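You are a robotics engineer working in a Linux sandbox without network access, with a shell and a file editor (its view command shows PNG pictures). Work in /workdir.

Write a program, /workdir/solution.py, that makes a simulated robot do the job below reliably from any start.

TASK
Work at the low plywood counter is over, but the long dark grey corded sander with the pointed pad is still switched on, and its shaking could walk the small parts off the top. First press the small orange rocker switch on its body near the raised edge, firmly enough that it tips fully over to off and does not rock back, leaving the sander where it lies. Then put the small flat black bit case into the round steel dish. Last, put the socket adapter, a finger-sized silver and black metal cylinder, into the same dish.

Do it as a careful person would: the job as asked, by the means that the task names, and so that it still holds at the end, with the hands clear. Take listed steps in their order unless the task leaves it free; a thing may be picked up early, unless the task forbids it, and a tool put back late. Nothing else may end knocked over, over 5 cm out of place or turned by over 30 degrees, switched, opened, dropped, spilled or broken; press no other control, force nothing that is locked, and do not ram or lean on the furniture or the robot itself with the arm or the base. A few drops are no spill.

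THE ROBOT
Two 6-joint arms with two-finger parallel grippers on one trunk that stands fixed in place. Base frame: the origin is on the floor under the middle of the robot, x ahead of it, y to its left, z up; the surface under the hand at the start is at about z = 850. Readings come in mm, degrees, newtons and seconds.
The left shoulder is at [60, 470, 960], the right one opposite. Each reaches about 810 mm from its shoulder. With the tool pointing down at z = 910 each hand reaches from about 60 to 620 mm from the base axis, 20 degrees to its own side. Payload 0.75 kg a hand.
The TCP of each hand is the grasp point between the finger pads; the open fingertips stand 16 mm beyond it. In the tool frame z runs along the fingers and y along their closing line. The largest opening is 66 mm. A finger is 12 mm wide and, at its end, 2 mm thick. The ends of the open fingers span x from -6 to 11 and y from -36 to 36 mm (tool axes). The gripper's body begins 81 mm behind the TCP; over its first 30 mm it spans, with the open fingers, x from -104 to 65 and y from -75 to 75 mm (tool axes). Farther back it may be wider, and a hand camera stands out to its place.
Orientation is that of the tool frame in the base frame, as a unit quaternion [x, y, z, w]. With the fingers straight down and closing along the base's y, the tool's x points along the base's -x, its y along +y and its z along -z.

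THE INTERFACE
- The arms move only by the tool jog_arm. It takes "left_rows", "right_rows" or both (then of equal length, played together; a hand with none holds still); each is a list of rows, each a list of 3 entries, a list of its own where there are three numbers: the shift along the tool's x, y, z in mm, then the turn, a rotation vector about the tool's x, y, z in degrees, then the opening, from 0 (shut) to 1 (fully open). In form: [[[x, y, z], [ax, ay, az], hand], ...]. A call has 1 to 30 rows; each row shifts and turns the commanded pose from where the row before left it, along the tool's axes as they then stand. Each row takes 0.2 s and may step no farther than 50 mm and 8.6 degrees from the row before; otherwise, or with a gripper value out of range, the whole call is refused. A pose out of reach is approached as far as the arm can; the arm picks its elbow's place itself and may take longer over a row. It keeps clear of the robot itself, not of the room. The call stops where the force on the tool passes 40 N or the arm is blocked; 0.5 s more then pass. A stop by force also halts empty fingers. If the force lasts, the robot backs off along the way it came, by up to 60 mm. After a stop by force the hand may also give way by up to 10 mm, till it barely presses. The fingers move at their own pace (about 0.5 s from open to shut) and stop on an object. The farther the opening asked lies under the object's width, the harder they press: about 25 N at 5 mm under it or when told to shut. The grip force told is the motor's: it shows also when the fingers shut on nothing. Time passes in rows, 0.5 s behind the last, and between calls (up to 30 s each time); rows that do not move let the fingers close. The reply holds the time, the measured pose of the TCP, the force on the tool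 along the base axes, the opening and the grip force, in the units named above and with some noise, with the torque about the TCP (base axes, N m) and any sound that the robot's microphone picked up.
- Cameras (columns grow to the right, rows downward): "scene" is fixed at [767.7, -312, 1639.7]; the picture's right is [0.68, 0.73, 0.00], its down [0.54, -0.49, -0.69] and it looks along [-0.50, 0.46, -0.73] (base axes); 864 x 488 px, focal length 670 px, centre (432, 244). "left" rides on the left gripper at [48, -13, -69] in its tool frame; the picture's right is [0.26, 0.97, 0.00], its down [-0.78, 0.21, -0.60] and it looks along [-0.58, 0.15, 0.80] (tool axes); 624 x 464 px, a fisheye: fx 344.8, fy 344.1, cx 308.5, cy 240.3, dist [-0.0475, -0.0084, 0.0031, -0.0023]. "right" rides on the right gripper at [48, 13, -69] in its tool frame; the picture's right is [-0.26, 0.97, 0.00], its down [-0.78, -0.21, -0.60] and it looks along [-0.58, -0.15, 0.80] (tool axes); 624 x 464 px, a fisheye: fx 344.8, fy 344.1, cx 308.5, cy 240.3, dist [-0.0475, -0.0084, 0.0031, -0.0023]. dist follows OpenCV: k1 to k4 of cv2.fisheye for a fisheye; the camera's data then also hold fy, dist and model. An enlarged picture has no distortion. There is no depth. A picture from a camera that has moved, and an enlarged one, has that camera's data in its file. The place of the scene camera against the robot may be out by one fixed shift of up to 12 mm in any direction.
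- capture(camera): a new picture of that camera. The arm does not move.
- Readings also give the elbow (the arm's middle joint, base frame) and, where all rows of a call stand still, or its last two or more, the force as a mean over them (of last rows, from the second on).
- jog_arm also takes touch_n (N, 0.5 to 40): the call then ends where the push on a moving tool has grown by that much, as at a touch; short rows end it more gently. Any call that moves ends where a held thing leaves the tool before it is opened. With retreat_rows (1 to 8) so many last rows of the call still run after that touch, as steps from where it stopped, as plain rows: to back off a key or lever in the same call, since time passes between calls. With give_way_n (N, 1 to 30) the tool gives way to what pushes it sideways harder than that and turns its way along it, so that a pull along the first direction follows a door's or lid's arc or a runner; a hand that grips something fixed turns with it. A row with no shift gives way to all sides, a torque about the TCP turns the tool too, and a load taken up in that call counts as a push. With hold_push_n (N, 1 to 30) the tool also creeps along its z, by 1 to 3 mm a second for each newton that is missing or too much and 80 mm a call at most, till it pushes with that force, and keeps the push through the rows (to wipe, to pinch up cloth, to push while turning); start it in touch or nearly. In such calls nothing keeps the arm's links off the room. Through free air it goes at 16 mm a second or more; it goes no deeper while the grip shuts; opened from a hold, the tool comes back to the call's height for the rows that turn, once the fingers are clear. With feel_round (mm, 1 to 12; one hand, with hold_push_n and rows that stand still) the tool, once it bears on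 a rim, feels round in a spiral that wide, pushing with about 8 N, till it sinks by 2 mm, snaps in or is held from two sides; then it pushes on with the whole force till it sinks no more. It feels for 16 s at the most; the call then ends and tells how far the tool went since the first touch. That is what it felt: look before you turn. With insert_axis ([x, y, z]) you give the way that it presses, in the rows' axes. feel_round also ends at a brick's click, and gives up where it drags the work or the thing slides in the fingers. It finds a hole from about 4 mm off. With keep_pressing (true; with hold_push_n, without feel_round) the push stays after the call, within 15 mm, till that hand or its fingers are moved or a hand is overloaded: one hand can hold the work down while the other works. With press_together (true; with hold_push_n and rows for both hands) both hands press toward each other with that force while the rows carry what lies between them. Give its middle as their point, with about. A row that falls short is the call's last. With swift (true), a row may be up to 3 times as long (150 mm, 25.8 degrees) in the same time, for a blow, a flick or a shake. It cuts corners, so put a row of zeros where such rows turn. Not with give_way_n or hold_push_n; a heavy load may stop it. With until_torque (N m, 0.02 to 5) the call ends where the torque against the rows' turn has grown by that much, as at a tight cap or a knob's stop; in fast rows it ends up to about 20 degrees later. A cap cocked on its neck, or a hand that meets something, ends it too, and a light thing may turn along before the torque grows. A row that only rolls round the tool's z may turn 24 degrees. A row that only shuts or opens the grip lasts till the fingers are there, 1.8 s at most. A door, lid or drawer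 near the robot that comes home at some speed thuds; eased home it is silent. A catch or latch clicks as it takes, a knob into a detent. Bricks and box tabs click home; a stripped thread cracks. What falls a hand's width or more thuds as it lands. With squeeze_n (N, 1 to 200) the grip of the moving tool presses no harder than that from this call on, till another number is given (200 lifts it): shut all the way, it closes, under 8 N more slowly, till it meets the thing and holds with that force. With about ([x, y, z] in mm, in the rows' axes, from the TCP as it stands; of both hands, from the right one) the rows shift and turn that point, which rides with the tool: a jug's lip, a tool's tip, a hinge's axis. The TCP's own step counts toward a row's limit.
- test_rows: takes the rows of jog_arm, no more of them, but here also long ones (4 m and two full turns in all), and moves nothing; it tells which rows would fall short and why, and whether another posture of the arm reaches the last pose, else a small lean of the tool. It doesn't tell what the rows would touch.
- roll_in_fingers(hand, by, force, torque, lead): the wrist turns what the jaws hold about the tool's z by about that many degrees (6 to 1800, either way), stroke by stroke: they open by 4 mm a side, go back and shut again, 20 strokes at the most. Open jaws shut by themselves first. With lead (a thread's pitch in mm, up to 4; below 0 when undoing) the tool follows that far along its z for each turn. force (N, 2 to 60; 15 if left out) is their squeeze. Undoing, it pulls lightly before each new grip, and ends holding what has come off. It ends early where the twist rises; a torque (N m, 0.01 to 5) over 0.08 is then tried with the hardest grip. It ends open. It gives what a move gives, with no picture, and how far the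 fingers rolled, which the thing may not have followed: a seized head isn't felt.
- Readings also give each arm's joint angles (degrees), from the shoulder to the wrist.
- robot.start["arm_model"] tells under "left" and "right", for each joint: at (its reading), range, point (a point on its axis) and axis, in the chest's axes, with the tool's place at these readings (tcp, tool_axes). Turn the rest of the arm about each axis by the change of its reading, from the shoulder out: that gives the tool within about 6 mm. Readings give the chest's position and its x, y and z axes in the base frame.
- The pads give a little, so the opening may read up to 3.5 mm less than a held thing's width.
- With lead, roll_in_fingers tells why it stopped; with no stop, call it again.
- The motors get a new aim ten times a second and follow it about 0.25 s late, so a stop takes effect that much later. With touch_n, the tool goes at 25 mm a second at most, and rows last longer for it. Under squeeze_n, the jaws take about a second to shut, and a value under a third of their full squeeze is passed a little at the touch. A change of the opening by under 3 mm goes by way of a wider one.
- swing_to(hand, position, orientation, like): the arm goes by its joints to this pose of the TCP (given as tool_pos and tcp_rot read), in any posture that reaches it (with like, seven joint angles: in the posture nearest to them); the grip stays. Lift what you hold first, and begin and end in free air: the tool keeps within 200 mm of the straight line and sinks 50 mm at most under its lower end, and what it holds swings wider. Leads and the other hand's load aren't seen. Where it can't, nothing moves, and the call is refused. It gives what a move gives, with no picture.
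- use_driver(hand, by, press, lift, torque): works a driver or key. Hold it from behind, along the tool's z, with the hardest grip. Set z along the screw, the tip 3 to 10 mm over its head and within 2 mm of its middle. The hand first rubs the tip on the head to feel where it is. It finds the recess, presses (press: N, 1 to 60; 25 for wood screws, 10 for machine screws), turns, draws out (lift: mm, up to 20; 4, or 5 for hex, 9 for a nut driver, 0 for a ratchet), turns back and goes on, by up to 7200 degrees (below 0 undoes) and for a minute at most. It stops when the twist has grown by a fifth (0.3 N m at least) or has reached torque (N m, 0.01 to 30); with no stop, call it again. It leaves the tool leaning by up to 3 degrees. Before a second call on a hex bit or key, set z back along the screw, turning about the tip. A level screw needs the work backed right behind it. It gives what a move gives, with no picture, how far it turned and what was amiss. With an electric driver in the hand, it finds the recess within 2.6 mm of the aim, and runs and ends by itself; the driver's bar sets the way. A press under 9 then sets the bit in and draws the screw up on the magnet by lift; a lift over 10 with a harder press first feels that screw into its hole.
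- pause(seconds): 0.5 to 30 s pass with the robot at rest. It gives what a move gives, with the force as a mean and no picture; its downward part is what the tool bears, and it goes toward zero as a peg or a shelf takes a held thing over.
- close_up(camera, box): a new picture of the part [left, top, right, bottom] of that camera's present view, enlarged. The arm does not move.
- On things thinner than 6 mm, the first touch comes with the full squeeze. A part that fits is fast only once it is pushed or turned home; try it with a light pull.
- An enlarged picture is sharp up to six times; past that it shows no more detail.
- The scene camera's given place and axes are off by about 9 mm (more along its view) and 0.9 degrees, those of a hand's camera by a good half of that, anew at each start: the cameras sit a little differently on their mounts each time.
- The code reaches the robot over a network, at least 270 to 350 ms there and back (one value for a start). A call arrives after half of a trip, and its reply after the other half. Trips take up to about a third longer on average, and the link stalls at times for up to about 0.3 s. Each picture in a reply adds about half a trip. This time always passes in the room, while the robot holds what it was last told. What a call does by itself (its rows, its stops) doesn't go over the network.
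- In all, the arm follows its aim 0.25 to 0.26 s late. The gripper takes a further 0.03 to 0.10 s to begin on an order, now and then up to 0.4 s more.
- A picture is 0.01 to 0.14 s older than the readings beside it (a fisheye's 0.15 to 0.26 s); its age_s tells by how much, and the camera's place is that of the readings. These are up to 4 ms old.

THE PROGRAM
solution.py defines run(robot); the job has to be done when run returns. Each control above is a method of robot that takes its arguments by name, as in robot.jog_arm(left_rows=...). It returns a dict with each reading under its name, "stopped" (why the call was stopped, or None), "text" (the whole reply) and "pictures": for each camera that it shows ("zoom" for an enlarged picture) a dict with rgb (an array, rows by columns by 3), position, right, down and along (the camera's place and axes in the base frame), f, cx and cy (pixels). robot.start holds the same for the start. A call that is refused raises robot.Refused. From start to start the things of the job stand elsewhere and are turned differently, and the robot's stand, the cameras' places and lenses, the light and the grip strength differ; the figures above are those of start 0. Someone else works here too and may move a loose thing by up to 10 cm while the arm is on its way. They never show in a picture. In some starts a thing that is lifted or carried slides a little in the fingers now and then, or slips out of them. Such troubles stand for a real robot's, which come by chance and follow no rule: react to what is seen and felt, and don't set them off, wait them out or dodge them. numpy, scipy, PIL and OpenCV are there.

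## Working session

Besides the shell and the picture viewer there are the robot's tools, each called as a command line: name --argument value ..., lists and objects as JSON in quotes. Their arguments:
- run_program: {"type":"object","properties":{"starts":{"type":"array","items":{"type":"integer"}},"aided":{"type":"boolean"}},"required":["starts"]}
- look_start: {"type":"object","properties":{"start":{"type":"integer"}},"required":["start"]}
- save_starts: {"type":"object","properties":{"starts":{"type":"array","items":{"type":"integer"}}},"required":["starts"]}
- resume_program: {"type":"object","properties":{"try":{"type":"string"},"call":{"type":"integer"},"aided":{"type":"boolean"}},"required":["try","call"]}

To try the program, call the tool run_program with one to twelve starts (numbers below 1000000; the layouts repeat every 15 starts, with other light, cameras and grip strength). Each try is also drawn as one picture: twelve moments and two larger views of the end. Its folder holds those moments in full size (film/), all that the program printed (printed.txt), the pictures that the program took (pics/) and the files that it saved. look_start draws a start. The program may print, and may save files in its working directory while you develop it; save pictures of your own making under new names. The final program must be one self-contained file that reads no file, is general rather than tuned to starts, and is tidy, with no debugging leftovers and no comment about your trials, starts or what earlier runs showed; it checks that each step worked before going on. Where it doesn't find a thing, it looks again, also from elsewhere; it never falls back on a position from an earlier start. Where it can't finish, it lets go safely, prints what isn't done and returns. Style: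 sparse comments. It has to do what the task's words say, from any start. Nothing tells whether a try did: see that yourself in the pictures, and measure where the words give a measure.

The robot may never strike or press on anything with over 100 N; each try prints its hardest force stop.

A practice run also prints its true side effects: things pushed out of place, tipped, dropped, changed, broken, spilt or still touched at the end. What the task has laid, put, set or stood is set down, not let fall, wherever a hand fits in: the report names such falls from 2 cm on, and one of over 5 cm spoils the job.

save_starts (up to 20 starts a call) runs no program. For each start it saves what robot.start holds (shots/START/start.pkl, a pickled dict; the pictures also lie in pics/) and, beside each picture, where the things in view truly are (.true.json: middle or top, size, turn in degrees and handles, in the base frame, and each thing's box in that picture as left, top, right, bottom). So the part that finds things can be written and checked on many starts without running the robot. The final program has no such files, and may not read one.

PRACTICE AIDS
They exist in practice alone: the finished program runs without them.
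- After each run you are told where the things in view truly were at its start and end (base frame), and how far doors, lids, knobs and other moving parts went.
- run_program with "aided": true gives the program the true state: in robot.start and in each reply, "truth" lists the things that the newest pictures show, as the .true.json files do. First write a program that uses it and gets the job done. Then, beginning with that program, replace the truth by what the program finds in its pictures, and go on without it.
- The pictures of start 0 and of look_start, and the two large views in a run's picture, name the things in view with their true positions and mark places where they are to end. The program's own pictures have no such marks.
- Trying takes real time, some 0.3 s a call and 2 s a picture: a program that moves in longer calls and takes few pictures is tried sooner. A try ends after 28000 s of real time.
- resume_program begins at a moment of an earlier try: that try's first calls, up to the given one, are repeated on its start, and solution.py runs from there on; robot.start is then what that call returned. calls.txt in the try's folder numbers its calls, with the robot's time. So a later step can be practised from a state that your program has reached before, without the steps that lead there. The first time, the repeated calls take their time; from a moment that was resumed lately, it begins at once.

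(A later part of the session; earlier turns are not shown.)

```bash
cd /workdir && ls . src dev runs && wc -l src/*.py && cat src/d_job.py
```

```text
.:
dev
pics
runs
shots
solution.py
src
start0

dev:
band.py
base.py
bund.py
cam.py
d1.py
d2.py
e1.py
e2.py
err.py
f
feat.py
fing.py
fing2.py
fp.py
fp2.py
fp3.py
j1.py
m0.png
m1.png
m1.py
m2.png
m2.py
m3.py
mk.sh
mont.py
plan.py
reach.py
rec.py
show.py
src_run010
sub.py
t1.py
t2.py
t3.py
t3.txt
tab.py
v.png
v2.png

runs:
002_start0
003_start0
006_start0
007_start0
007_start11
007_start8
008_start0
008_start11
008_start7
008_start8
009_start7
010_start11
010_start13
010_start2
010_start8
011_start0
011_start1
011_start3
011_start4
011_start5
011_start6
012_start1
012_start10
012_start12
012_start14
012_start9
013_start1
013_start15
013_start16
013_start17
013_start18
013_start19
013_start20
013_start21
013_start22
013_start23
013_start25
013_start28

src:
a_vision.py
b_things.py
c_arm.py
d_job.py
  263 src/a_vision.py
  171 src/b_things.py
  244 src/c_arm.py
  424 src/d_job.py
 1102 total


# ---------------------------------------------------------------- the job

GRIP_POINT = {CASE: np.array([0.0, 0.0, -5.0]), ADAPTER: np.array([-8.0, 0.0, -6.5])}
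OFF_CENTRE = {CASE: 14.0, ADAPTER: 31.0}    # side by side in the dish
CARRY_GAP = 25.0
HAND_UNDERSIDE = np.array([[62, -25, -62], [62, 25, -62], [45, -75, -81], [45, 75, -81.0]])
YAW_CHOICES = np.array([0, 30, -30, 60, -60, 90])


def cheapest(options):
    return min(options, key=lambda option: option[0])


class Job:
    def __init__(self, robot):
        self.robot = robot
        self.arms = [Arm(robot, "left"), Arm(robot, "right")]
        self.active = None      # the arm that is out over the counter
        self.places = {}        # where each thing is thought to be on the counter
        self.misses = []        # (thing, place) that a close look did not bear out
        self.left_at = {}       # where a thing left the fingers, if not seen on the counter since
        self.stowed = {}        # the poses of the things in the dish, from its middle

    # ---- finding things

    def nearest_arm(self, point):
        return min(self.arms, key=lambda arm: norm(arm.shoulder - point))

    def take_turn(self, arm):
        for other in self.arms:
            if other is not arm:
                other.park()
        self.active = arm
        return arm

    def scene(self):
        return View(self.robot.capture(camera="scene")["pictures"]["scene"])

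    def spot_in(self, view, thing, least, near=None):
        for pose in search(view, thing, near):
            place = thing.lying(view.cast(pose.pos, TABLE + thing.height / 2), pose.yaw)
            misses = sum(t is thing and norm(p - place.pos) < 30 for t, p in self.misses)
            sander = self.places.get(SANDER)
            on_sander = sander and SANDER.distance(sander, place.pos) < 10
            note("spot", thing.name, place.pos, pose.yaw, pose.match, view=view, parts=pose.place(thing.parts))
            if pose.match > least and misses < 2 and not on_sander:
                self.places[thing] = place
                return True
        return False

    def survey(self, thing):
        """Search the counter with the hand cameras."""
        for y, x in product((-90, -280, 110, 310), (250, 410, 560)):
            point = np.array([x, y, TABLE])
            arm = self.take_turn(self.nearest_arm(point))
            arm.travel(arm.viewpoint(point, downward(0), 200, 45))
            if self.spot_in(arm.look(), thing, 0.55, point):
                return True
        self.misses.clear()
        return False

    def seek(self, thing):
        self.take_turn(None)
        view = self.scene()
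        for other in (SANDER, DISH, CASE, ADAPTER):
            if other not in self.places and other not in self.stowed:
                self.spot_in(view, other, 0.3)
        return thing in self.places or self.survey(thing)

    def find(self, thing):
        if thing not in self.places and not self.seek(thing):
            raise Setback(f"the {thing.name} is nowhere to be seen")
        return self.places[thing]

    def glance(self, things):
        """Follow those of the things that the scene camera shows to have been moved."""
        view = self.scene()
        for thing in things:
            before = self.places[thing]
            self.spot_in(view, thing, 0.45, before.pos)
            if norm(self.places[thing].pos - before.pos) < 35:
                self.places[thing] = before

    def sight(self, arm, thing, view=None):
        """Measure the thing from where the hand is."""
        view, guess = view or arm.look(), self.places.pop(thing)
        pose = refine(view, thing, guess)
        if pose.match < 0.8:
            pose = max([pose, *search(view, thing, guess.pos)], key=lambda p: p.match)
        note("sight", thing.name, pose.pos, pose.yaw, pose.match, pose.shown, swing(pose.rot[:, 2], UP), view=view, parts=pose.place(thing.parts), guess=guess)
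        if pose.match < 0.5:
            self.misses.append((thing, guess.pos))
            raise Setback(f"the {thing.name} is not where it was seen")
        if thing is DISH and pose.match > 0.7 and pose.shown > 0.6:
            pose = arm.correct_tilt(swing(pose.rot[:, 2], UP), pose)
        self.left_at.pop(thing, None)
        self.places[thing] = pose.flat
        return pose.flat

    def hover(self, arm, thing, rot):
        place = self.find(thing)
        self.take_turn(arm).travel(arm.viewpoint(place.pos, rot, 130, 50 if thing is DISH else 30))

    def confirm(self, arm, thing, before, now, hand_before):
        """Two looks at a thing must agree, but for a small tilt of the hand, which is learnt."""
        way = arm.reading.pos - hand_before
        drift = now.pos - before.pos
        if norm(drift) > 5 + 0.17 * norm(way) or abs(wrap(now.yaw - before.yaw, 180)) > 6:
            raise Setback(f"the {thing.name} has moved")
        return arm.correct_tilt(swing(way - drift, way), now) if norm(way) > 60 else now

    # ---- the switch

    def see_rocker(self, arm, pivot, angles=(ROCKER_ON,)):
        """The rocker's pivot, as it would lie for each of these angles."""
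        end = pivot.pos + pivot.rot @ turn(EX * 30) @ (EY * 16)
        view = arm.look_closely(end)
        count, _, stats, centres = cv2.connectedComponentsWithStats(np.uint8(view.orange > 0.5))
        if count > 1:
            off = centres[1 + stats[1:, cv2.CC_STAT_AREA].argmax()] - view.project(end)
            pivot = pivot + view.axes[:, :2] @ off * norm(end - view.eye) / view.f
        poses = [fit(view, rocker(angle), pivot, (8, 6, 4, 2, 1, 1), 15, 1, view.orange,
                     lambda p: np.hypot(*(p + ROCKER_PIVOT).T[1:]) > 33) for angle in angles]
        for angle, pose in zip(angles, poses): note("rocker", angle, pose.pos, pose.match, view=view, parts=pose.place(rocker(angle)), guess=pivot)
        if max(pose.match for pose in poses) < 0.7:
            del self.places[SANDER]
            raise Setback("the switch is not to be seen on the sander")
        return [Pose(pose.pos, pivot.rot) for pose in poses]

    def approach_switch(self, arm):
        """Bring the shut fingers just over the rocker; gives its pivot and the tool's pose."""
        sander = self.places[SANDER]
        side = 1 if abs(wrap(sander.yaw + 90 - arm.bearing(sander.pos))) < 90 else -1
        self.hover(arm, SANDER, downward(sander.yaw + 90 * side))
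        sander = self.sight(arm, SANDER)
        pivot, = self.see_rocker(arm, sander + sander.rot @ ROCKER_PIVOT)
        rot = arm.viewpoint(rocker_edge(pivot, ROCKER_OFF) + UP * 40,
                            downward(sander.yaw + 90 * side, 15 * side), 0).rot
        arm.settle(arm.viewpoint(rocker_edge(pivot, ROCKER_ON), rot, 105), 8.0)
        pivot, = self.see_rocker(arm, pivot)
        arm.opening = 0.0
        for height in (35, 17):
            hand, above = arm.reading.pos, tip_at(rocker_edge(pivot, ROCKER_ON) + UP * height, rot)
            arm.settle(above, 4.0)
            pivot = self.confirm(arm, SANDER, pivot, *self.see_rocker(arm, pivot), hand)
        return pivot, above

    def switch_off(self):
        arm = self.nearest_arm(self.find(SANDER).pos)
        pivot, above = self.approach_switch(arm)
        earlier_clicks = arm.clicks
        arm.settle(tip_at(rocker_edge(pivot, ROCKER_ON + 8) + UP * 5, above.rot), 2.0, 6.0)
        for angle in np.arange(ROCKER_ON, ROCKER_OFF - 20, -7.5):
            arm.move(tip_at(rocker_edge(pivot, angle), above.rot), 3.0)
            if (arm.clicks > earlier_clicks and angle <= ROCKER_OFF) or arm.force[2] > 20:
                break
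        arm.settle(above, 3.0)
        if 0 < earlier_clicks == arm.clicks:    # it snapped over before and has stayed there
            return
        on, off = self.see_rocker(arm, pivot, (ROCKER_ON, ROCKER_OFF))
        if norm(on.pos - pivot.pos) < norm(off.pos - pivot.pos):
            raise Setback("the switch did not tip over")

    # ---- choosing a hand, a hold and a place

    def is_tight(self, pose):
        points = pose.place([HAND_UNDERSIDE])[0]
        return any(np.any((thing.distance(place, points) < 15)
                          & (points[:, 2] < TABLE + thing.height + 6))
                   for thing, place in self.places.items())

    def effort(self, arm, pose):
        """How awkward it is to work at this pose; infinite if it can't be reached."""
        strain = arm.strain(pose + UP * 25)
        return np.inf if strain > 1 or self.is_tight(pose) else 15 * strain + 45 * strain ** 4

    def best_spot(self, arm, hold, spots):
        return cheapest((self.effort(arm, spot @ hold) + rank / 4, spot)
                        for rank, spot in enumerate(spots))

    def best_hold(self, arm, thing, spots):
        """The easiest way to take the thing to one of the spots: its cost and the tool's pose.

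        A thing that lies far out and crosswise is taken askew; the fingers turn it as they shut.
        """
        best = np.inf, None
        for askew, pitch, yaw in product((0, 15, -15, 28, -28), range(0, 41, 5), (0, 180)):
            hold = tip_at(GRIP_POINT[thing] + UP * pitch / 16, downward(yaw, pitch))
            grasp = self.places[thing] @ Pose(np.zeros(3), turn(UP * askew)) @ hold
            cost = pitch + 3 * max(pitch - 25, 0) + 3 * abs(askew)
            if cost < best[0] and (cost := cost + self.effort(arm, grasp)) < best[0]:
                best = cheapest([best, (cost + self.best_spot(arm, hold, spots)[0], grasp)])
        return best

    def best_arm(self, thing, spots):
        return cheapest((self.best_hold(arm, thing, spots)[0], arm) for arm in self.arms)

    def dish_spots(self, thing):
        """Places on the dish's floor, first those that the farther arm can serve too."""
        middle = self.find(DISH).pos
        if CASE in self.stowed:
            case = self.stowed[CASE]
            yaws, sides = [case.yaw], [1 if case.pos @ case.rot[:, 1] < 0 else -1]
        else:
            far = max(self.arms, key=lambda arm: norm(arm.shoulder - middle))
            yaws, sides = far.bearing(middle) + YAW_CHOICES, [1, -1]
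        up = DISH_FLOOR + (thing.height - DISH.height) / 2
        return [Pose(middle + turn(UP * yaw) @ [0, side * OFF_CENTRE[thing], up],
                     turn(UP * (yaw + flip))) for yaw, side, flip in product(yaws, sides, (0, 180))]

    def relay_spots(self, thing):
        """A free place on the counter from where the arm by the dish can take the thing."""
        giver, taker = (self.nearest_arm(self.places[t].pos) for t in (thing, DISH))
        self.take_turn(None)
        view, cell = self.scene(), 10
        grid = np.moveaxis(np.mgrid[150:650:cell, -400:400:cell, TABLE:TABLE + 1][..., 0], 0, 2)
        free = view.sample(cv2.medianBlur(view.solid, 5), view.project(grid), 1.0) < 0.6
        free |= thing.distance(self.places[thing], grid) < 25
        room = cell * cv2.distanceTransform(np.uint8(free), cv2.DIST_L2, 5)
        for other, place in self.places.items():
            if other is not thing:
                room = np.minimum(room, other.distance(place, grid))
        stretch = np.maximum(norm(grid - giver.shoulder, axis=2) - 40,
                             norm(grid - taker.shoulder, axis=2))
        merit = np.minimum(room, 80) - 0.4 * np.maximum(stretch, 545) - 0.02 * stretch
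        merit[room < thing.length / 2 + 10] = -np.inf
        if merit.max() == -np.inf:
            raise Setback("there is no room to pass it to the other hand")
        point = grid.reshape(-1, 3)[merit.argmax()]
        note("relay", point, room.flat[merit.argmax()], stretch.flat[merit.argmax()])
        return [thing.lying(point, yaw + flip)
                for yaw, flip in product(taker.bearing(point) + YAW_CHOICES, (0, 180))]

    def plan(self, thing):
        """The arm to use and, if the dish is too far for it, spots on the way there."""
        self.find(thing)
        cost, arm = self.best_arm(thing, self.dish_spots(thing))
        note("costs", cost, arm.side)
        if cost < 50:
            return arm, None
        spots = self.relay_spots(thing)
        relay_cost, giver = self.best_arm(thing, spots)
        note("relay costs", relay_cost, giver.side)
        if cost < relay_cost + 40:
            return arm, None
        return giver if relay_cost < np.inf else self.nearest_arm(self.places[thing].pos), spots

    # ---- moving the small parts

    def approach(self, arm, thing, spots):
        """Bring the open fingers just over the thing; gives the tool's pose for the grasp."""
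        grasp = self.best_hold(arm, thing, spots)[1]
        outward = downward(arm.bearing(self.places[thing].pos))
        self.hover(arm, thing, grasp.rot if grasp else outward)
        place = self.sight(arm, thing)
        grasp = self.best_hold(arm, thing, spots)[1]
        if not grasp:
            raise Setback(f"the {arm.side} hand can't get at the {thing.name}")
        hold = place.inverse @ grasp
        note("hold", arm.side, np.degrees(np.arccos(-hold.rot[2, 2])), heading(hold.rot[:, 1]))
        for distance, behind in ((50, 15), (thing.height / 2 + 13, 0)):
            hand = arm.reading.pos
            arm.settle(arm.viewpoint(place.pos, (place @ hold).rot, distance, behind), 4.0)
            place = self.confirm(arm, thing, place, self.sight(arm, thing), hand)
            self.places[thing] = place
        return place @ hold

    def pick(self, arm, thing, spots):
        grasp = self.approach(arm, thing, spots)
        place, others = self.places[thing], [other for other in self.places if other is not thing]
        self.glance(other for other in others if other is not SANDER)
        if self.is_tight(grasp + UP * 6):
            raise Setback(f"something is in the way at the {thing.name}")
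        sides = place.place([np.outer([-0.5, 0.5], EY * thing.width)])[0]
        room = min(other.distance(self.places[other], sides).min() for other in others)
        arm.grip(thing.width + 2 * np.clip(room - 8, 5, 13))
        arm.settle(arm.eased(grasp + UP * (thing.height + 3)), 3.0)
        if arm.lower(grasp):
            if arm.reading.pos[2] - grasp.pos[2] > 8:
                raise Setback(f"the fingers do not get down beside the {thing.name}")
            arm.move(arm.tool + UP * 1.5)
        arm.take(thing, place)
        arm.settle(arm.eased(arm.tool + UP * (DISH.height + CARRY_GAP)), 5.0, 10.0)
        arm.see_load()

    def carry(self, arm, spot, ground):
        """Take the load over the spot, clear of the dish's rim and of the sander."""
        thing, start = arm.load, arm.load_pose
        room = SANDER.distance(self.places[SANDER], np.linspace(start.pos, spot.pos, 30))
        hurdle = SANDER if room.min() < min(thing.length / 2 + 12, room[0] - 3) else DISH
        height = ground + hurdle.height + CARRY_GAP + thing.height / 2
        if start.pos[2] < height:
            arm.settle(arm.eased(arm.tool + UP * (height - start.pos[2])), 5.0)
        arm.settle(arm.eased(spot @ arm.held.inverse + UP * (height - spot.pos[2])), 3.5)

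    def part_with_load(self, arm):
        at = arm.load_pose
        self.places[arm.load] = self.left_at[arm.load] = arm.load.lying(at.pos, at.yaw)
        arm.release()

    def set_down(self, arm, spot):
        goal = spot @ arm.held.inverse
        arm.lower(goal + UP * -12)
        note("borne", arm.reading.pos - goal.pos)
        if arm.reading.pos[2] - goal.pos[2] > CASE.height + 6:
            raise Setback(f"the {arm.load.name} catches on something")
        self.part_with_load(arm)

    def lay_on_counter(self, arm, spots):
        spot = self.best_spot(arm, arm.held.inverse, spots)[1]
        spot += UP * (self.places[arm.load].pos[2] - spot.pos[2])
        self.carry(arm, spot, spot.pos[2] - arm.load.height / 2)
        self.set_down(arm, spot)

    def follow_dish(self, arm):
        """Check the dish's place by what shows of its rim past the load."""
        view, dish = arm.look(), self.places[DISH]
        view.hide(arm.load_pose.place(arm.load.parts), 10)
        seen = refine(view, DISH, dish)
        note("follow", seen.pos, seen.pos - dish.pos, seen.match, seen.shown, view=view, parts=seen.place(DISH.parts), guess=dish)
        if seen.match > 0.3 and norm(seen.pos - dish.pos) < 35:
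            self.places[DISH] = seen.flat
        if seen.match < 0.6 or self.places[DISH] is dish:
            self.glance([DISH])

    def lay_in_dish(self, arm):
        for _ in range(5):
            dish = self.places[DISH]
            cost, spot = self.best_spot(arm, arm.held.inverse, self.dish_spots(arm.load))
            if cost == np.inf:
                break
            self.carry(arm, spot, dish.pos[2] - DISH.height / 2)
            self.follow_dish(arm)
            spot += self.places[DISH].pos - dish.pos
            if norm((spot.pos - arm.load_pose.pos)[:2]) < 10:
                return self.set_down(arm, spot)
        raise Setback(f"the {arm.side} hand can't get over the dish")

    def look_into_dish(self, arm, things, yaw=0.0):
        """Measure the dish and those of the things that show in it; gives the picture."""
        self.hover(arm, DISH, downward(arm.bearing(self.find(DISH).pos) + yaw))
        view = arm.look()
        dish = self.sight(arm, DISH, view)
        view = arm.own_view(view.picture)   # again, with the tilt just learnt
        for thing in things:
            pose = search_dish(view, thing, dish)
            note("inside", thing.name, pose.pos - dish.pos, pose.yaw, pose.match, view=view, parts=pose.place(thing.parts), dish=dish)
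            if pose.match > 0.36:
                self.stowed[thing] = pose + -dish.pos
                view.hide(pose.place(thing.parts))
        return view

    def lies_in_dish(self, thing):
        """Whether the thing left the fingers at the dish, and is in it rather than beside it."""
        left = self.left_at.get(thing)
        if not left or DISH.distance(self.find(DISH), left.pos) > 40:
            return False
        self.places.pop(thing, None)
        arm = self.active or self.nearest_arm(left.pos)
        for yaw in (0, 60):
            view = self.look_into_dish(arm, [*self.stowed, thing], yaw)
            if self.spot_in(view, thing, 0.6, left.pos):
                self.stowed.pop(thing, None)
                return False
            if thing in self.stowed:
                return True
        if self.seek(thing) or DISH.distance(self.places[DISH], left.pos) > 0:
            return False
        print(f"The {thing.name} went into the dish, but can't be made out there.")
        self.stowed[thing] = left + -self.places[DISH].pos
        return True

    def stow(self, thing):
        for _ in range(4):
            if self.lies_in_dish(thing):
                return
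            arm, relay = self.plan(thing)
            if relay:
                self.pick(arm, thing, relay)
                self.lay_on_counter(arm, relay)
            else:
                self.look_into_dish(arm, list(self.stowed))
                self.pick(arm, thing, self.dish_spots(thing))
                self.lay_in_dish(arm)
        raise Setback(f"the {thing.name} is not in the dish yet")

    def let_go(self):
        """Lay a load back where it was or, failing that, straight down; then get clear."""
        for arm in self.arms:
            if arm.load and arm.width > arm.load.width / 2:
                if spot := self.places.pop(arm.load, None):
                    self.carry(arm, spot, spot.pos[2] - arm.load.height / 2)
                arm.lower(arm.tool + UP * (TABLE - arm.reading.pos[2]))
            if arm.load:
                self.part_with_load(arm)
            arm.rise()

    def persist(self, step, attempts):
        for _ in range(attempts):
            try:
                self.let_go()
                step()
                return True
            except (Setback, self.robot.Refused) as setback:
                note("SETBACK", setback)
                print(f"Setback: {setback}")
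        return False


def run(robot):
    job = Job(robot)
    steps = {"switch the sander off": job.switch_off,
             "put the bit case into the dish": lambda: job.stow(CASE),
             "put the socket adapter into the dish": lambda: job.stow(ADAPTER)}
    for name, step in list(steps.items()):
        if not job.persist(step, 8):
            break
        del steps[name]
    undone = list(steps)
    if not job.persist(lambda: job.take_turn(None), 4):
        undone.append("take the hands clear")
    print("Not done: " + "; ".join(undone) if undone else "Done.")
```

```bash
cd /workdir && cat src/c_arm.py && cat dev/mk.sh dev/f dev/plan.py
```

```text
# ---------------------------------------------------------------- the arms

class Setback(Exception):
    """A step did not work out."""


UPPER_ARM, FOREARM, HAND = 306.0, 300.0, 200.0
EASY_REACH, FULL_REACH = 552.0, 594.0     # from shoulder to wrist
FULL_OPENING = 66.0
TRAVEL_HEIGHT = TABLE + 125
# How far a joint's command must lead it, backward and forward, to overcome its friction.
LEAD = np.array([[-0.1, -1.5, -0.45, -0.1, -0.2, -0.15], [0.1, 0.6, 0.35, 0.1, 0.2, 0.15]])


def downward(yaw, pitch=0.0):
    """Fingers down, leaning toward yaw by pitch, with the hand camera behind them."""
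    return turn(UP * yaw) @ turn(-EY * pitch) @ np.diag([-1.0, 1.0, -1.0])


def tip_at(point, rot):
    return Pose(point - rot @ TIP, rot)


class Arm:
    def __init__(self, robot, side):
        self.robot, self.side = robot, side
        self.shoulder = np.array([60.0, 470.0 if side == "left" else -470.0, 960.0])
        self.tilt = np.zeros(3)     # of the true hand against its reading, in the arm's plane
        self.mounts = []            # measured offsets of the hand camera
        self.load = None            # the thing in the fingers
        self.held = None            # its pose in the tool's frame
        self.opening = FULL_OPENING
        self.lead = np.zeros(6)
        self.clicks = 0
        self.read(robot.start)
        self.first_reading = self.reading

    def read(self, reply):
        self.reading = Pose(np.array(reply[f"{self.side}_tool_pos"], float),
                            Rotation.from_quat(reply[f"{self.side}_tcp_rot"]).as_matrix())
        self.width = reply[f"{self.side}_grip_width"]
        self.force = reply[f"{self.side}_force"]
        self.clicks += "click" in (reply.get("heard") or "")

    def bearing(self, point):
        return heading(point - self.shoulder)

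    def skew(self, point):
        return turn(turn(UP * self.bearing(point)) @ self.tilt)

    @property
    def tool(self):
        return Pose(self.reading.pos, self.skew(self.reading.pos) @ self.reading.rot)

    @property
    def load_pose(self):
        return self.tool @ self.held

    def as_read(self, pose):
        return Pose(pose.pos, self.skew(pose.pos).T @ pose.rot)

    def wrist(self, pose):
        return pose.pos - HAND * pose.rot[:, 2] - self.shoulder

    def joints(self, pose):
        wrist = self.wrist(pose)
        cosine = (wrist @ wrist - UPPER_ARM ** 2 - FOREARM ** 2) / (2 * UPPER_ARM * FOREARM)
        bend = np.arccos(np.clip(cosine, -1, 1))
        dip = -np.arcsin(unit(wrist)[2]) - np.arctan2(FOREARM * np.sin(bend),
                                                      UPPER_ARM + FOREARM * np.cos(bend))
        dip, bend = np.degrees([dip, bend])
        forearm = turn(UP * heading(wrist)) @ turn(EY * (dip + bend))
        hand = Rotation.from_matrix(forearm.T @ pose.rot @ turn(EY * -90))
        return np.r_[heading(wrist), dip, bend, hand.as_euler("XYX", degrees=True)]

    def pose_at(self, joints):
        upper = turn(UP * joints[0]) @ turn(EY * joints[1])
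        fore = upper @ turn(EY * joints[2])
        hand = fore @ Rotation.from_euler("XYX", joints[3:], degrees=True).as_matrix()
        return Pose(self.shoulder + (UPPER_ARM * upper + FOREARM * fore + HAND * hand)[:, 0],
                    hand @ turn(EY * 90))

    def strain(self, pose):
        """0 where the pose is easy to reach, 1 at the arm's limits."""
        pose = self.as_read(pose)
        wrist, joints = self.wrist(pose), self.joints(pose)
        return max(0, (norm(wrist) - EASY_REACH) / (FULL_REACH - EASY_REACH),
                   (180 - norm(wrist[:2])) / 40, (joints[4] - 112) / 10, (abs(joints[5]) - 95) / 70)

    def leaning(self, rot, point, pose_for, spare):
        """The pose for this rotation, leaning outward till that much reach is to spare."""
        across = turn(UP * self.bearing(point)) @ -EY
        best = None
        for lean in range(0, 46, 2):
            pose = pose_for(turn(across * lean) @ rot)
            if self.strain(pose) < 1 and pose.rot[2, 2] < -0.55:
                best = pose
                if norm(self.wrist(self.as_read(pose))) < FULL_REACH - spare:
                    break
        if not best:
            raise Setback(f"it is out of the {self.side} arm's reach")
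        return best

    def eased(self, pose):
        return self.leaning(pose.rot, pose.pos, lambda rot: Pose(pose.pos, rot), 12)

    def viewpoint(self, point, rot, distance, behind=0.0):
        """A pose from which the hand camera sees the point that far beyond the fingertips."""
        return self.leaning(rot, point, lambda r: tip_at(point + r @ [behind, 0, -distance], r),
                            12 + distance / 7)

    def jog(self, rows):
        for first in range(0, len(rows), 30):
            reply = self.robot.jog_arm(**{f"{self.side}_rows": rows[first:first + 30]})
            self.read(reply)
            if reply["stopped"]:
                self.lead = np.zeros(6)
                # With the arm stretched out, the joints' friction alone can read as a hard push.
                if "force" in reply["stopped"] and norm(self.wrist(self.reading)) > EASY_REACH:
                    break
                raise Setback(f"the {self.side} arm was {reply['stopped']}")
        if self.load and self.width < self.load.width / 2:
            raise Setback(f"the {self.load.name} is not in the fingers")

    def grip(self, opening):
        self.opening = min(opening, FULL_OPENING)
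        self.jog([[[0, 0, 0], [0, 0, 0], self.opening / FULL_OPENING]] * 2)

    def take(self, thing, place):
        """Shut the fingers on the thing, which centres it and sets it square between them."""
        yaw = place.yaw + wrap(heading(self.tool.rot[:, 1]) + 90 - place.yaw, 180)
        self.load, self.held = thing, self.tool.inverse @ Pose(place.pos, turn(UP * yaw))
        self.held.pos[1] = 0
        self.grip(0.0)
        if self.width > thing.width + 4:
            self.release()
            raise Setback(f"the {thing.name} sits askew in the fingers")

    def release(self):
        self.load = None
        self.grip(self.width + 9)
        self.rise()

    def move(self, goal, step=20.0):
        """Go straight to the goal, with the joints' friction fed forward."""
        start, goal = self.reading, self.as_read(goal)
        first, last = self.joints(start), self.joints(goal)
        shift, lean = goal.pos - start.pos, swing(start.rot[:, 2], goal.rot[:, 2])
        spin = abs(last[5] - first[5] - last[0] + first[0])
        shares = np.linspace(0, 1, 2 + int(max(1, norm(shift) / step, (norm(lean) + spin) / 4)))
        path = np.array([self.joints(Pose(start.pos + s * shift, turn(s * lean) @ start.rot))
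                         for s in shares])
        path[:, 5] = first[5] + shares * (last[5] - first[5])
        rows = []
        for before, after in zip(path, path[1:]):
            aim = self.pose_at(before + self.lead)
            self.lead = np.clip(self.lead + np.clip(8 * (after - before), -1.4, 1.4), *LEAD)
            row = aim.inverse @ self.pose_at(after + self.lead)
            rows.append([row.pos.tolist(), turn_of(row.rot).tolist(), self.opening / FULL_OPENING])
        self.jog(rows)

    def settle(self, goal, within=2.5, step=15.0):
        for _ in range(4):
            if (norm(self.reading.pos - goal.pos) < within
                    and norm(turn_of(self.tool.rot @ goal.rot.T)) < 2.5):
                break
            self.move(goal, step)

    def lower(self, goal):
        """Go down in short steps; True if something bears the hand before it gets there."""
        gaps = [self.reading.pos[2] - goal.pos[2]]
        while gaps[-1] > 1.2:
            stage = gaps[-1] - gaps[-1] / np.ceil(gaps[-1] / 7)
            self.move(self.eased(goal + UP * stage), 3.0)
            gaps.append(self.reading.pos[2] - goal.pos[2])
            stalled = len(gaps) > 3 and gaps[-4] - gaps[-1] < 1
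            if stalled or self.force[2] > (11 if gaps[-1] - stage > 1.2 else 20):
                return True
        return False

    def rise(self):
        if self.reading.pos[2] < TRAVEL_HEIGHT - 15:
            self.move(self.eased(self.tool + UP * (TRAVEL_HEIGHT - self.reading.pos[2])), 15.0)

    def travel(self, goal):
        """With an empty hand: up, across and down."""
        self.rise()
        self.opening = FULL_OPENING
        self.settle(self.eased(goal + UP * max(TRAVEL_HEIGHT - goal.pos[2], 0)), 12.0, 20.0)
        self.settle(goal, 12.0)
        if self.width < FULL_OPENING - 2:
            self.grip(FULL_OPENING)

    def park(self):
        self.travel(Pose(self.shoulder * [1, 1.1, 1] + [240, 0, 100], downward(0)))

    def own_view(self, picture):
        """A picture of this hand's camera, placed by the fingers that show in it."""
        view, hand = View(picture), self.reading
        if view.fisheye and self.width > FULL_OPENING - 1 and len(self.mounts) < 7:
            seen = max((fit(view, fingers(FULL_OPENING), hand + x * hand.rot[:, 0],
                            (8, 6, 4, 2, 1, 1), 8, 0.5, use=lambda p: p[:, 2] > -25)
                        for x in (0, 6, -6)), key=lambda p: p.match)
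            note("mount", self.side, (seen.pos - hand.pos) @ hand.rot, seen.match)
            if seen.match > 0.6:
                self.mounts.append((seen.pos - hand.pos) @ hand.rot)
        if self.mounts:
            view.eye = view.eye - hand.rot @ np.median(self.mounts, 0)
        skew = self.skew(hand.pos)
        view.eye, view.axes = hand.pos + skew @ (view.eye - hand.pos), skew @ view.axes
        view.hide(self.tool.place(fingers(self.width, (FINGER, KNUCKLE))))
        return view

    def look(self):
        return self.own_view(self.robot.capture(camera=self.side)["pictures"][self.side])

    def look_closely(self, point, size=150):
        """An enlarged picture about the point."""
        lens = View(self.robot.start["pictures"][self.side])
        pixel = lens.project((self.first_reading @ self.tool.inverse).place([point])[0])
        corner = np.clip(pixel - size / 2, 0, np.array(lens.rgb.shape[1::-1]) - size - 1)
        box = [int(c) + extent for extent in (0, size) for c in corner]
        return self.own_view(self.robot.close_up(camera=self.side, box=box)["pictures"]["zoom"])

    def see_load(self):
        """Measure whether the load has slid along the fingers or down them."""
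        view, pose = self.look(), self.load_pose
        seen = refine(view, self.load, pose)
        note("held", (self.tool.inverse @ seen).pos, (view.cast(seen.pos, pose.pos[2]) - self.tool.pos) @ self.tool.rot, self.held.pos, seen.match, seen.shown, turn_of(seen.rot @ pose.rot.T), view=view, parts=seen.place(self.load.parts), guess=pose)
        if seen.match > 0.5:
            pose.pos = view.cast(seen.pos, min(seen.pos[2], pose.pos[2]))
            self.held = self.tool.inverse @ pose

    def correct_tilt(self, fix, pose):
        """Learn that the hand is turned by fix more; gives where a pose just seen then lies."""
        hand = self.reading.pos
        tilt = self.tilt + fix @ turn(UP * self.bearing(hand))
        if norm(tilt) > 10:
            return pose
        self.tilt = tilt
        note("tilt", self.side, tilt, hand + turn(fix) @ (pose.pos - hand))
        return Pose(hand + turn(fix) @ (pose.pos - hand), pose.rot)
cd /workdir; cat src/*.py "$@" > solution.py
#!/bin/sh
sed 's/lead \[[^]]*\]//; s/  */ /g' | cut -c1-135
import sys; sys.path.insert(0,'dev')
from show import *
import json
N={'detail sander':SANDER,'steel parts dish':DISH,'bit case':CASE,'socket adapter':ADAPTER}
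def truth(s):
    T={}
    for k in range(s%15,60,15):
      for f in glob.glob(f'shots/{k}/pics/*.true.json'):
        d=json.load(open(f)); L=d if isinstance(d,list) else d.get('things') or []
        T.update({t['name']:t for t in L if 'size' in t and 'centre' in t})
    return T
def job(s):
    class R: start=pickle.load(open(f'shots/{s}/start.pkl','rb'))
    j=Job(R); j.take_turn=lambda a:a; v=View(R.start['pictures']['scene']); v.solid=0*v.solid; j.scene=lambda:v
    T=truth(s); j.places={th:th.lying(T[n]['centre'],T[n]['yaw']) for n,th in N.items()}; return j
def sim(j):
    out=''
    for th in (CASE,ADAPTER):
        for k in range(4):
            a,relay=j.plan(th); spots=relay or j.dish_spots(th); c,g=j.best_hold(a,th,spots)
            if g is None: return out+f' FAIL {th.name} {j.places[th].pos[:2]} {j.places[th].yaw:.0f} dish {j.places[DISH].pos[:2]}'
            h=j.places[th].inverse@g; ask=wrap(heading(h.rot[:,1])-90,180); h=Pose(np.zeros(3),turn(-UP*ask))@h; sp=j.best_spot(a,h,spots)[1]
            out+=f" {a.side[0]}{'R' if relay else 'D'} c{c:.0f} p{np.degrees(np.arccos(-g.rot[2,2])):.0f} a{ask:.0f} w{norm(a.wrist(g)):.0f}/{norm(a.wrist(sp@h)):.0f};"
            if relay: j.places[th]=sp
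            else: j.stowed[th]=sp+-j.places[DISH].pos; del j.places[th]; break
        else: return out+' LOOP'
        out+=' ||'
    return out
if __name__=='__main__':
    for s in range(15): print(s,sim(job(s)))
    if len(sys.argv)>1:
        rng=np.random.default_rng(0); bad=0;n=0
        for s in range(15):
            j=job(s); P=dict(j.places)
            for k in range(int(sys.argv[1])):
                th=(CASE,ADAPTER,DISH)[k%3]; j.places=dict(P); j.stowed={}
                p=th.lying(P[th].pos+turn(UP*rng.uniform(0,360))@EX*rng.uniform(50,100),P[th].yaw+rng.uniform(-15,15))
                ends=p.place([np.outer([-1,0,1],EX*(th.length-th.width)/2)])[0]
                if min(o.distance(q,ends).min() for o,q in P.items() if o is not th)<th.width/2+10 or ends[:,0].min()-th.width/2<185: continue
                j.places[th]=p; n+=1
                try: r=sim(j)
                except Setback as e: r='FAIL '+str(e)
                if 'FAIL' in r or 'LOOP' in r: bad+=1; print(s,th.name,r[-110:])
        print(bad,n)
```

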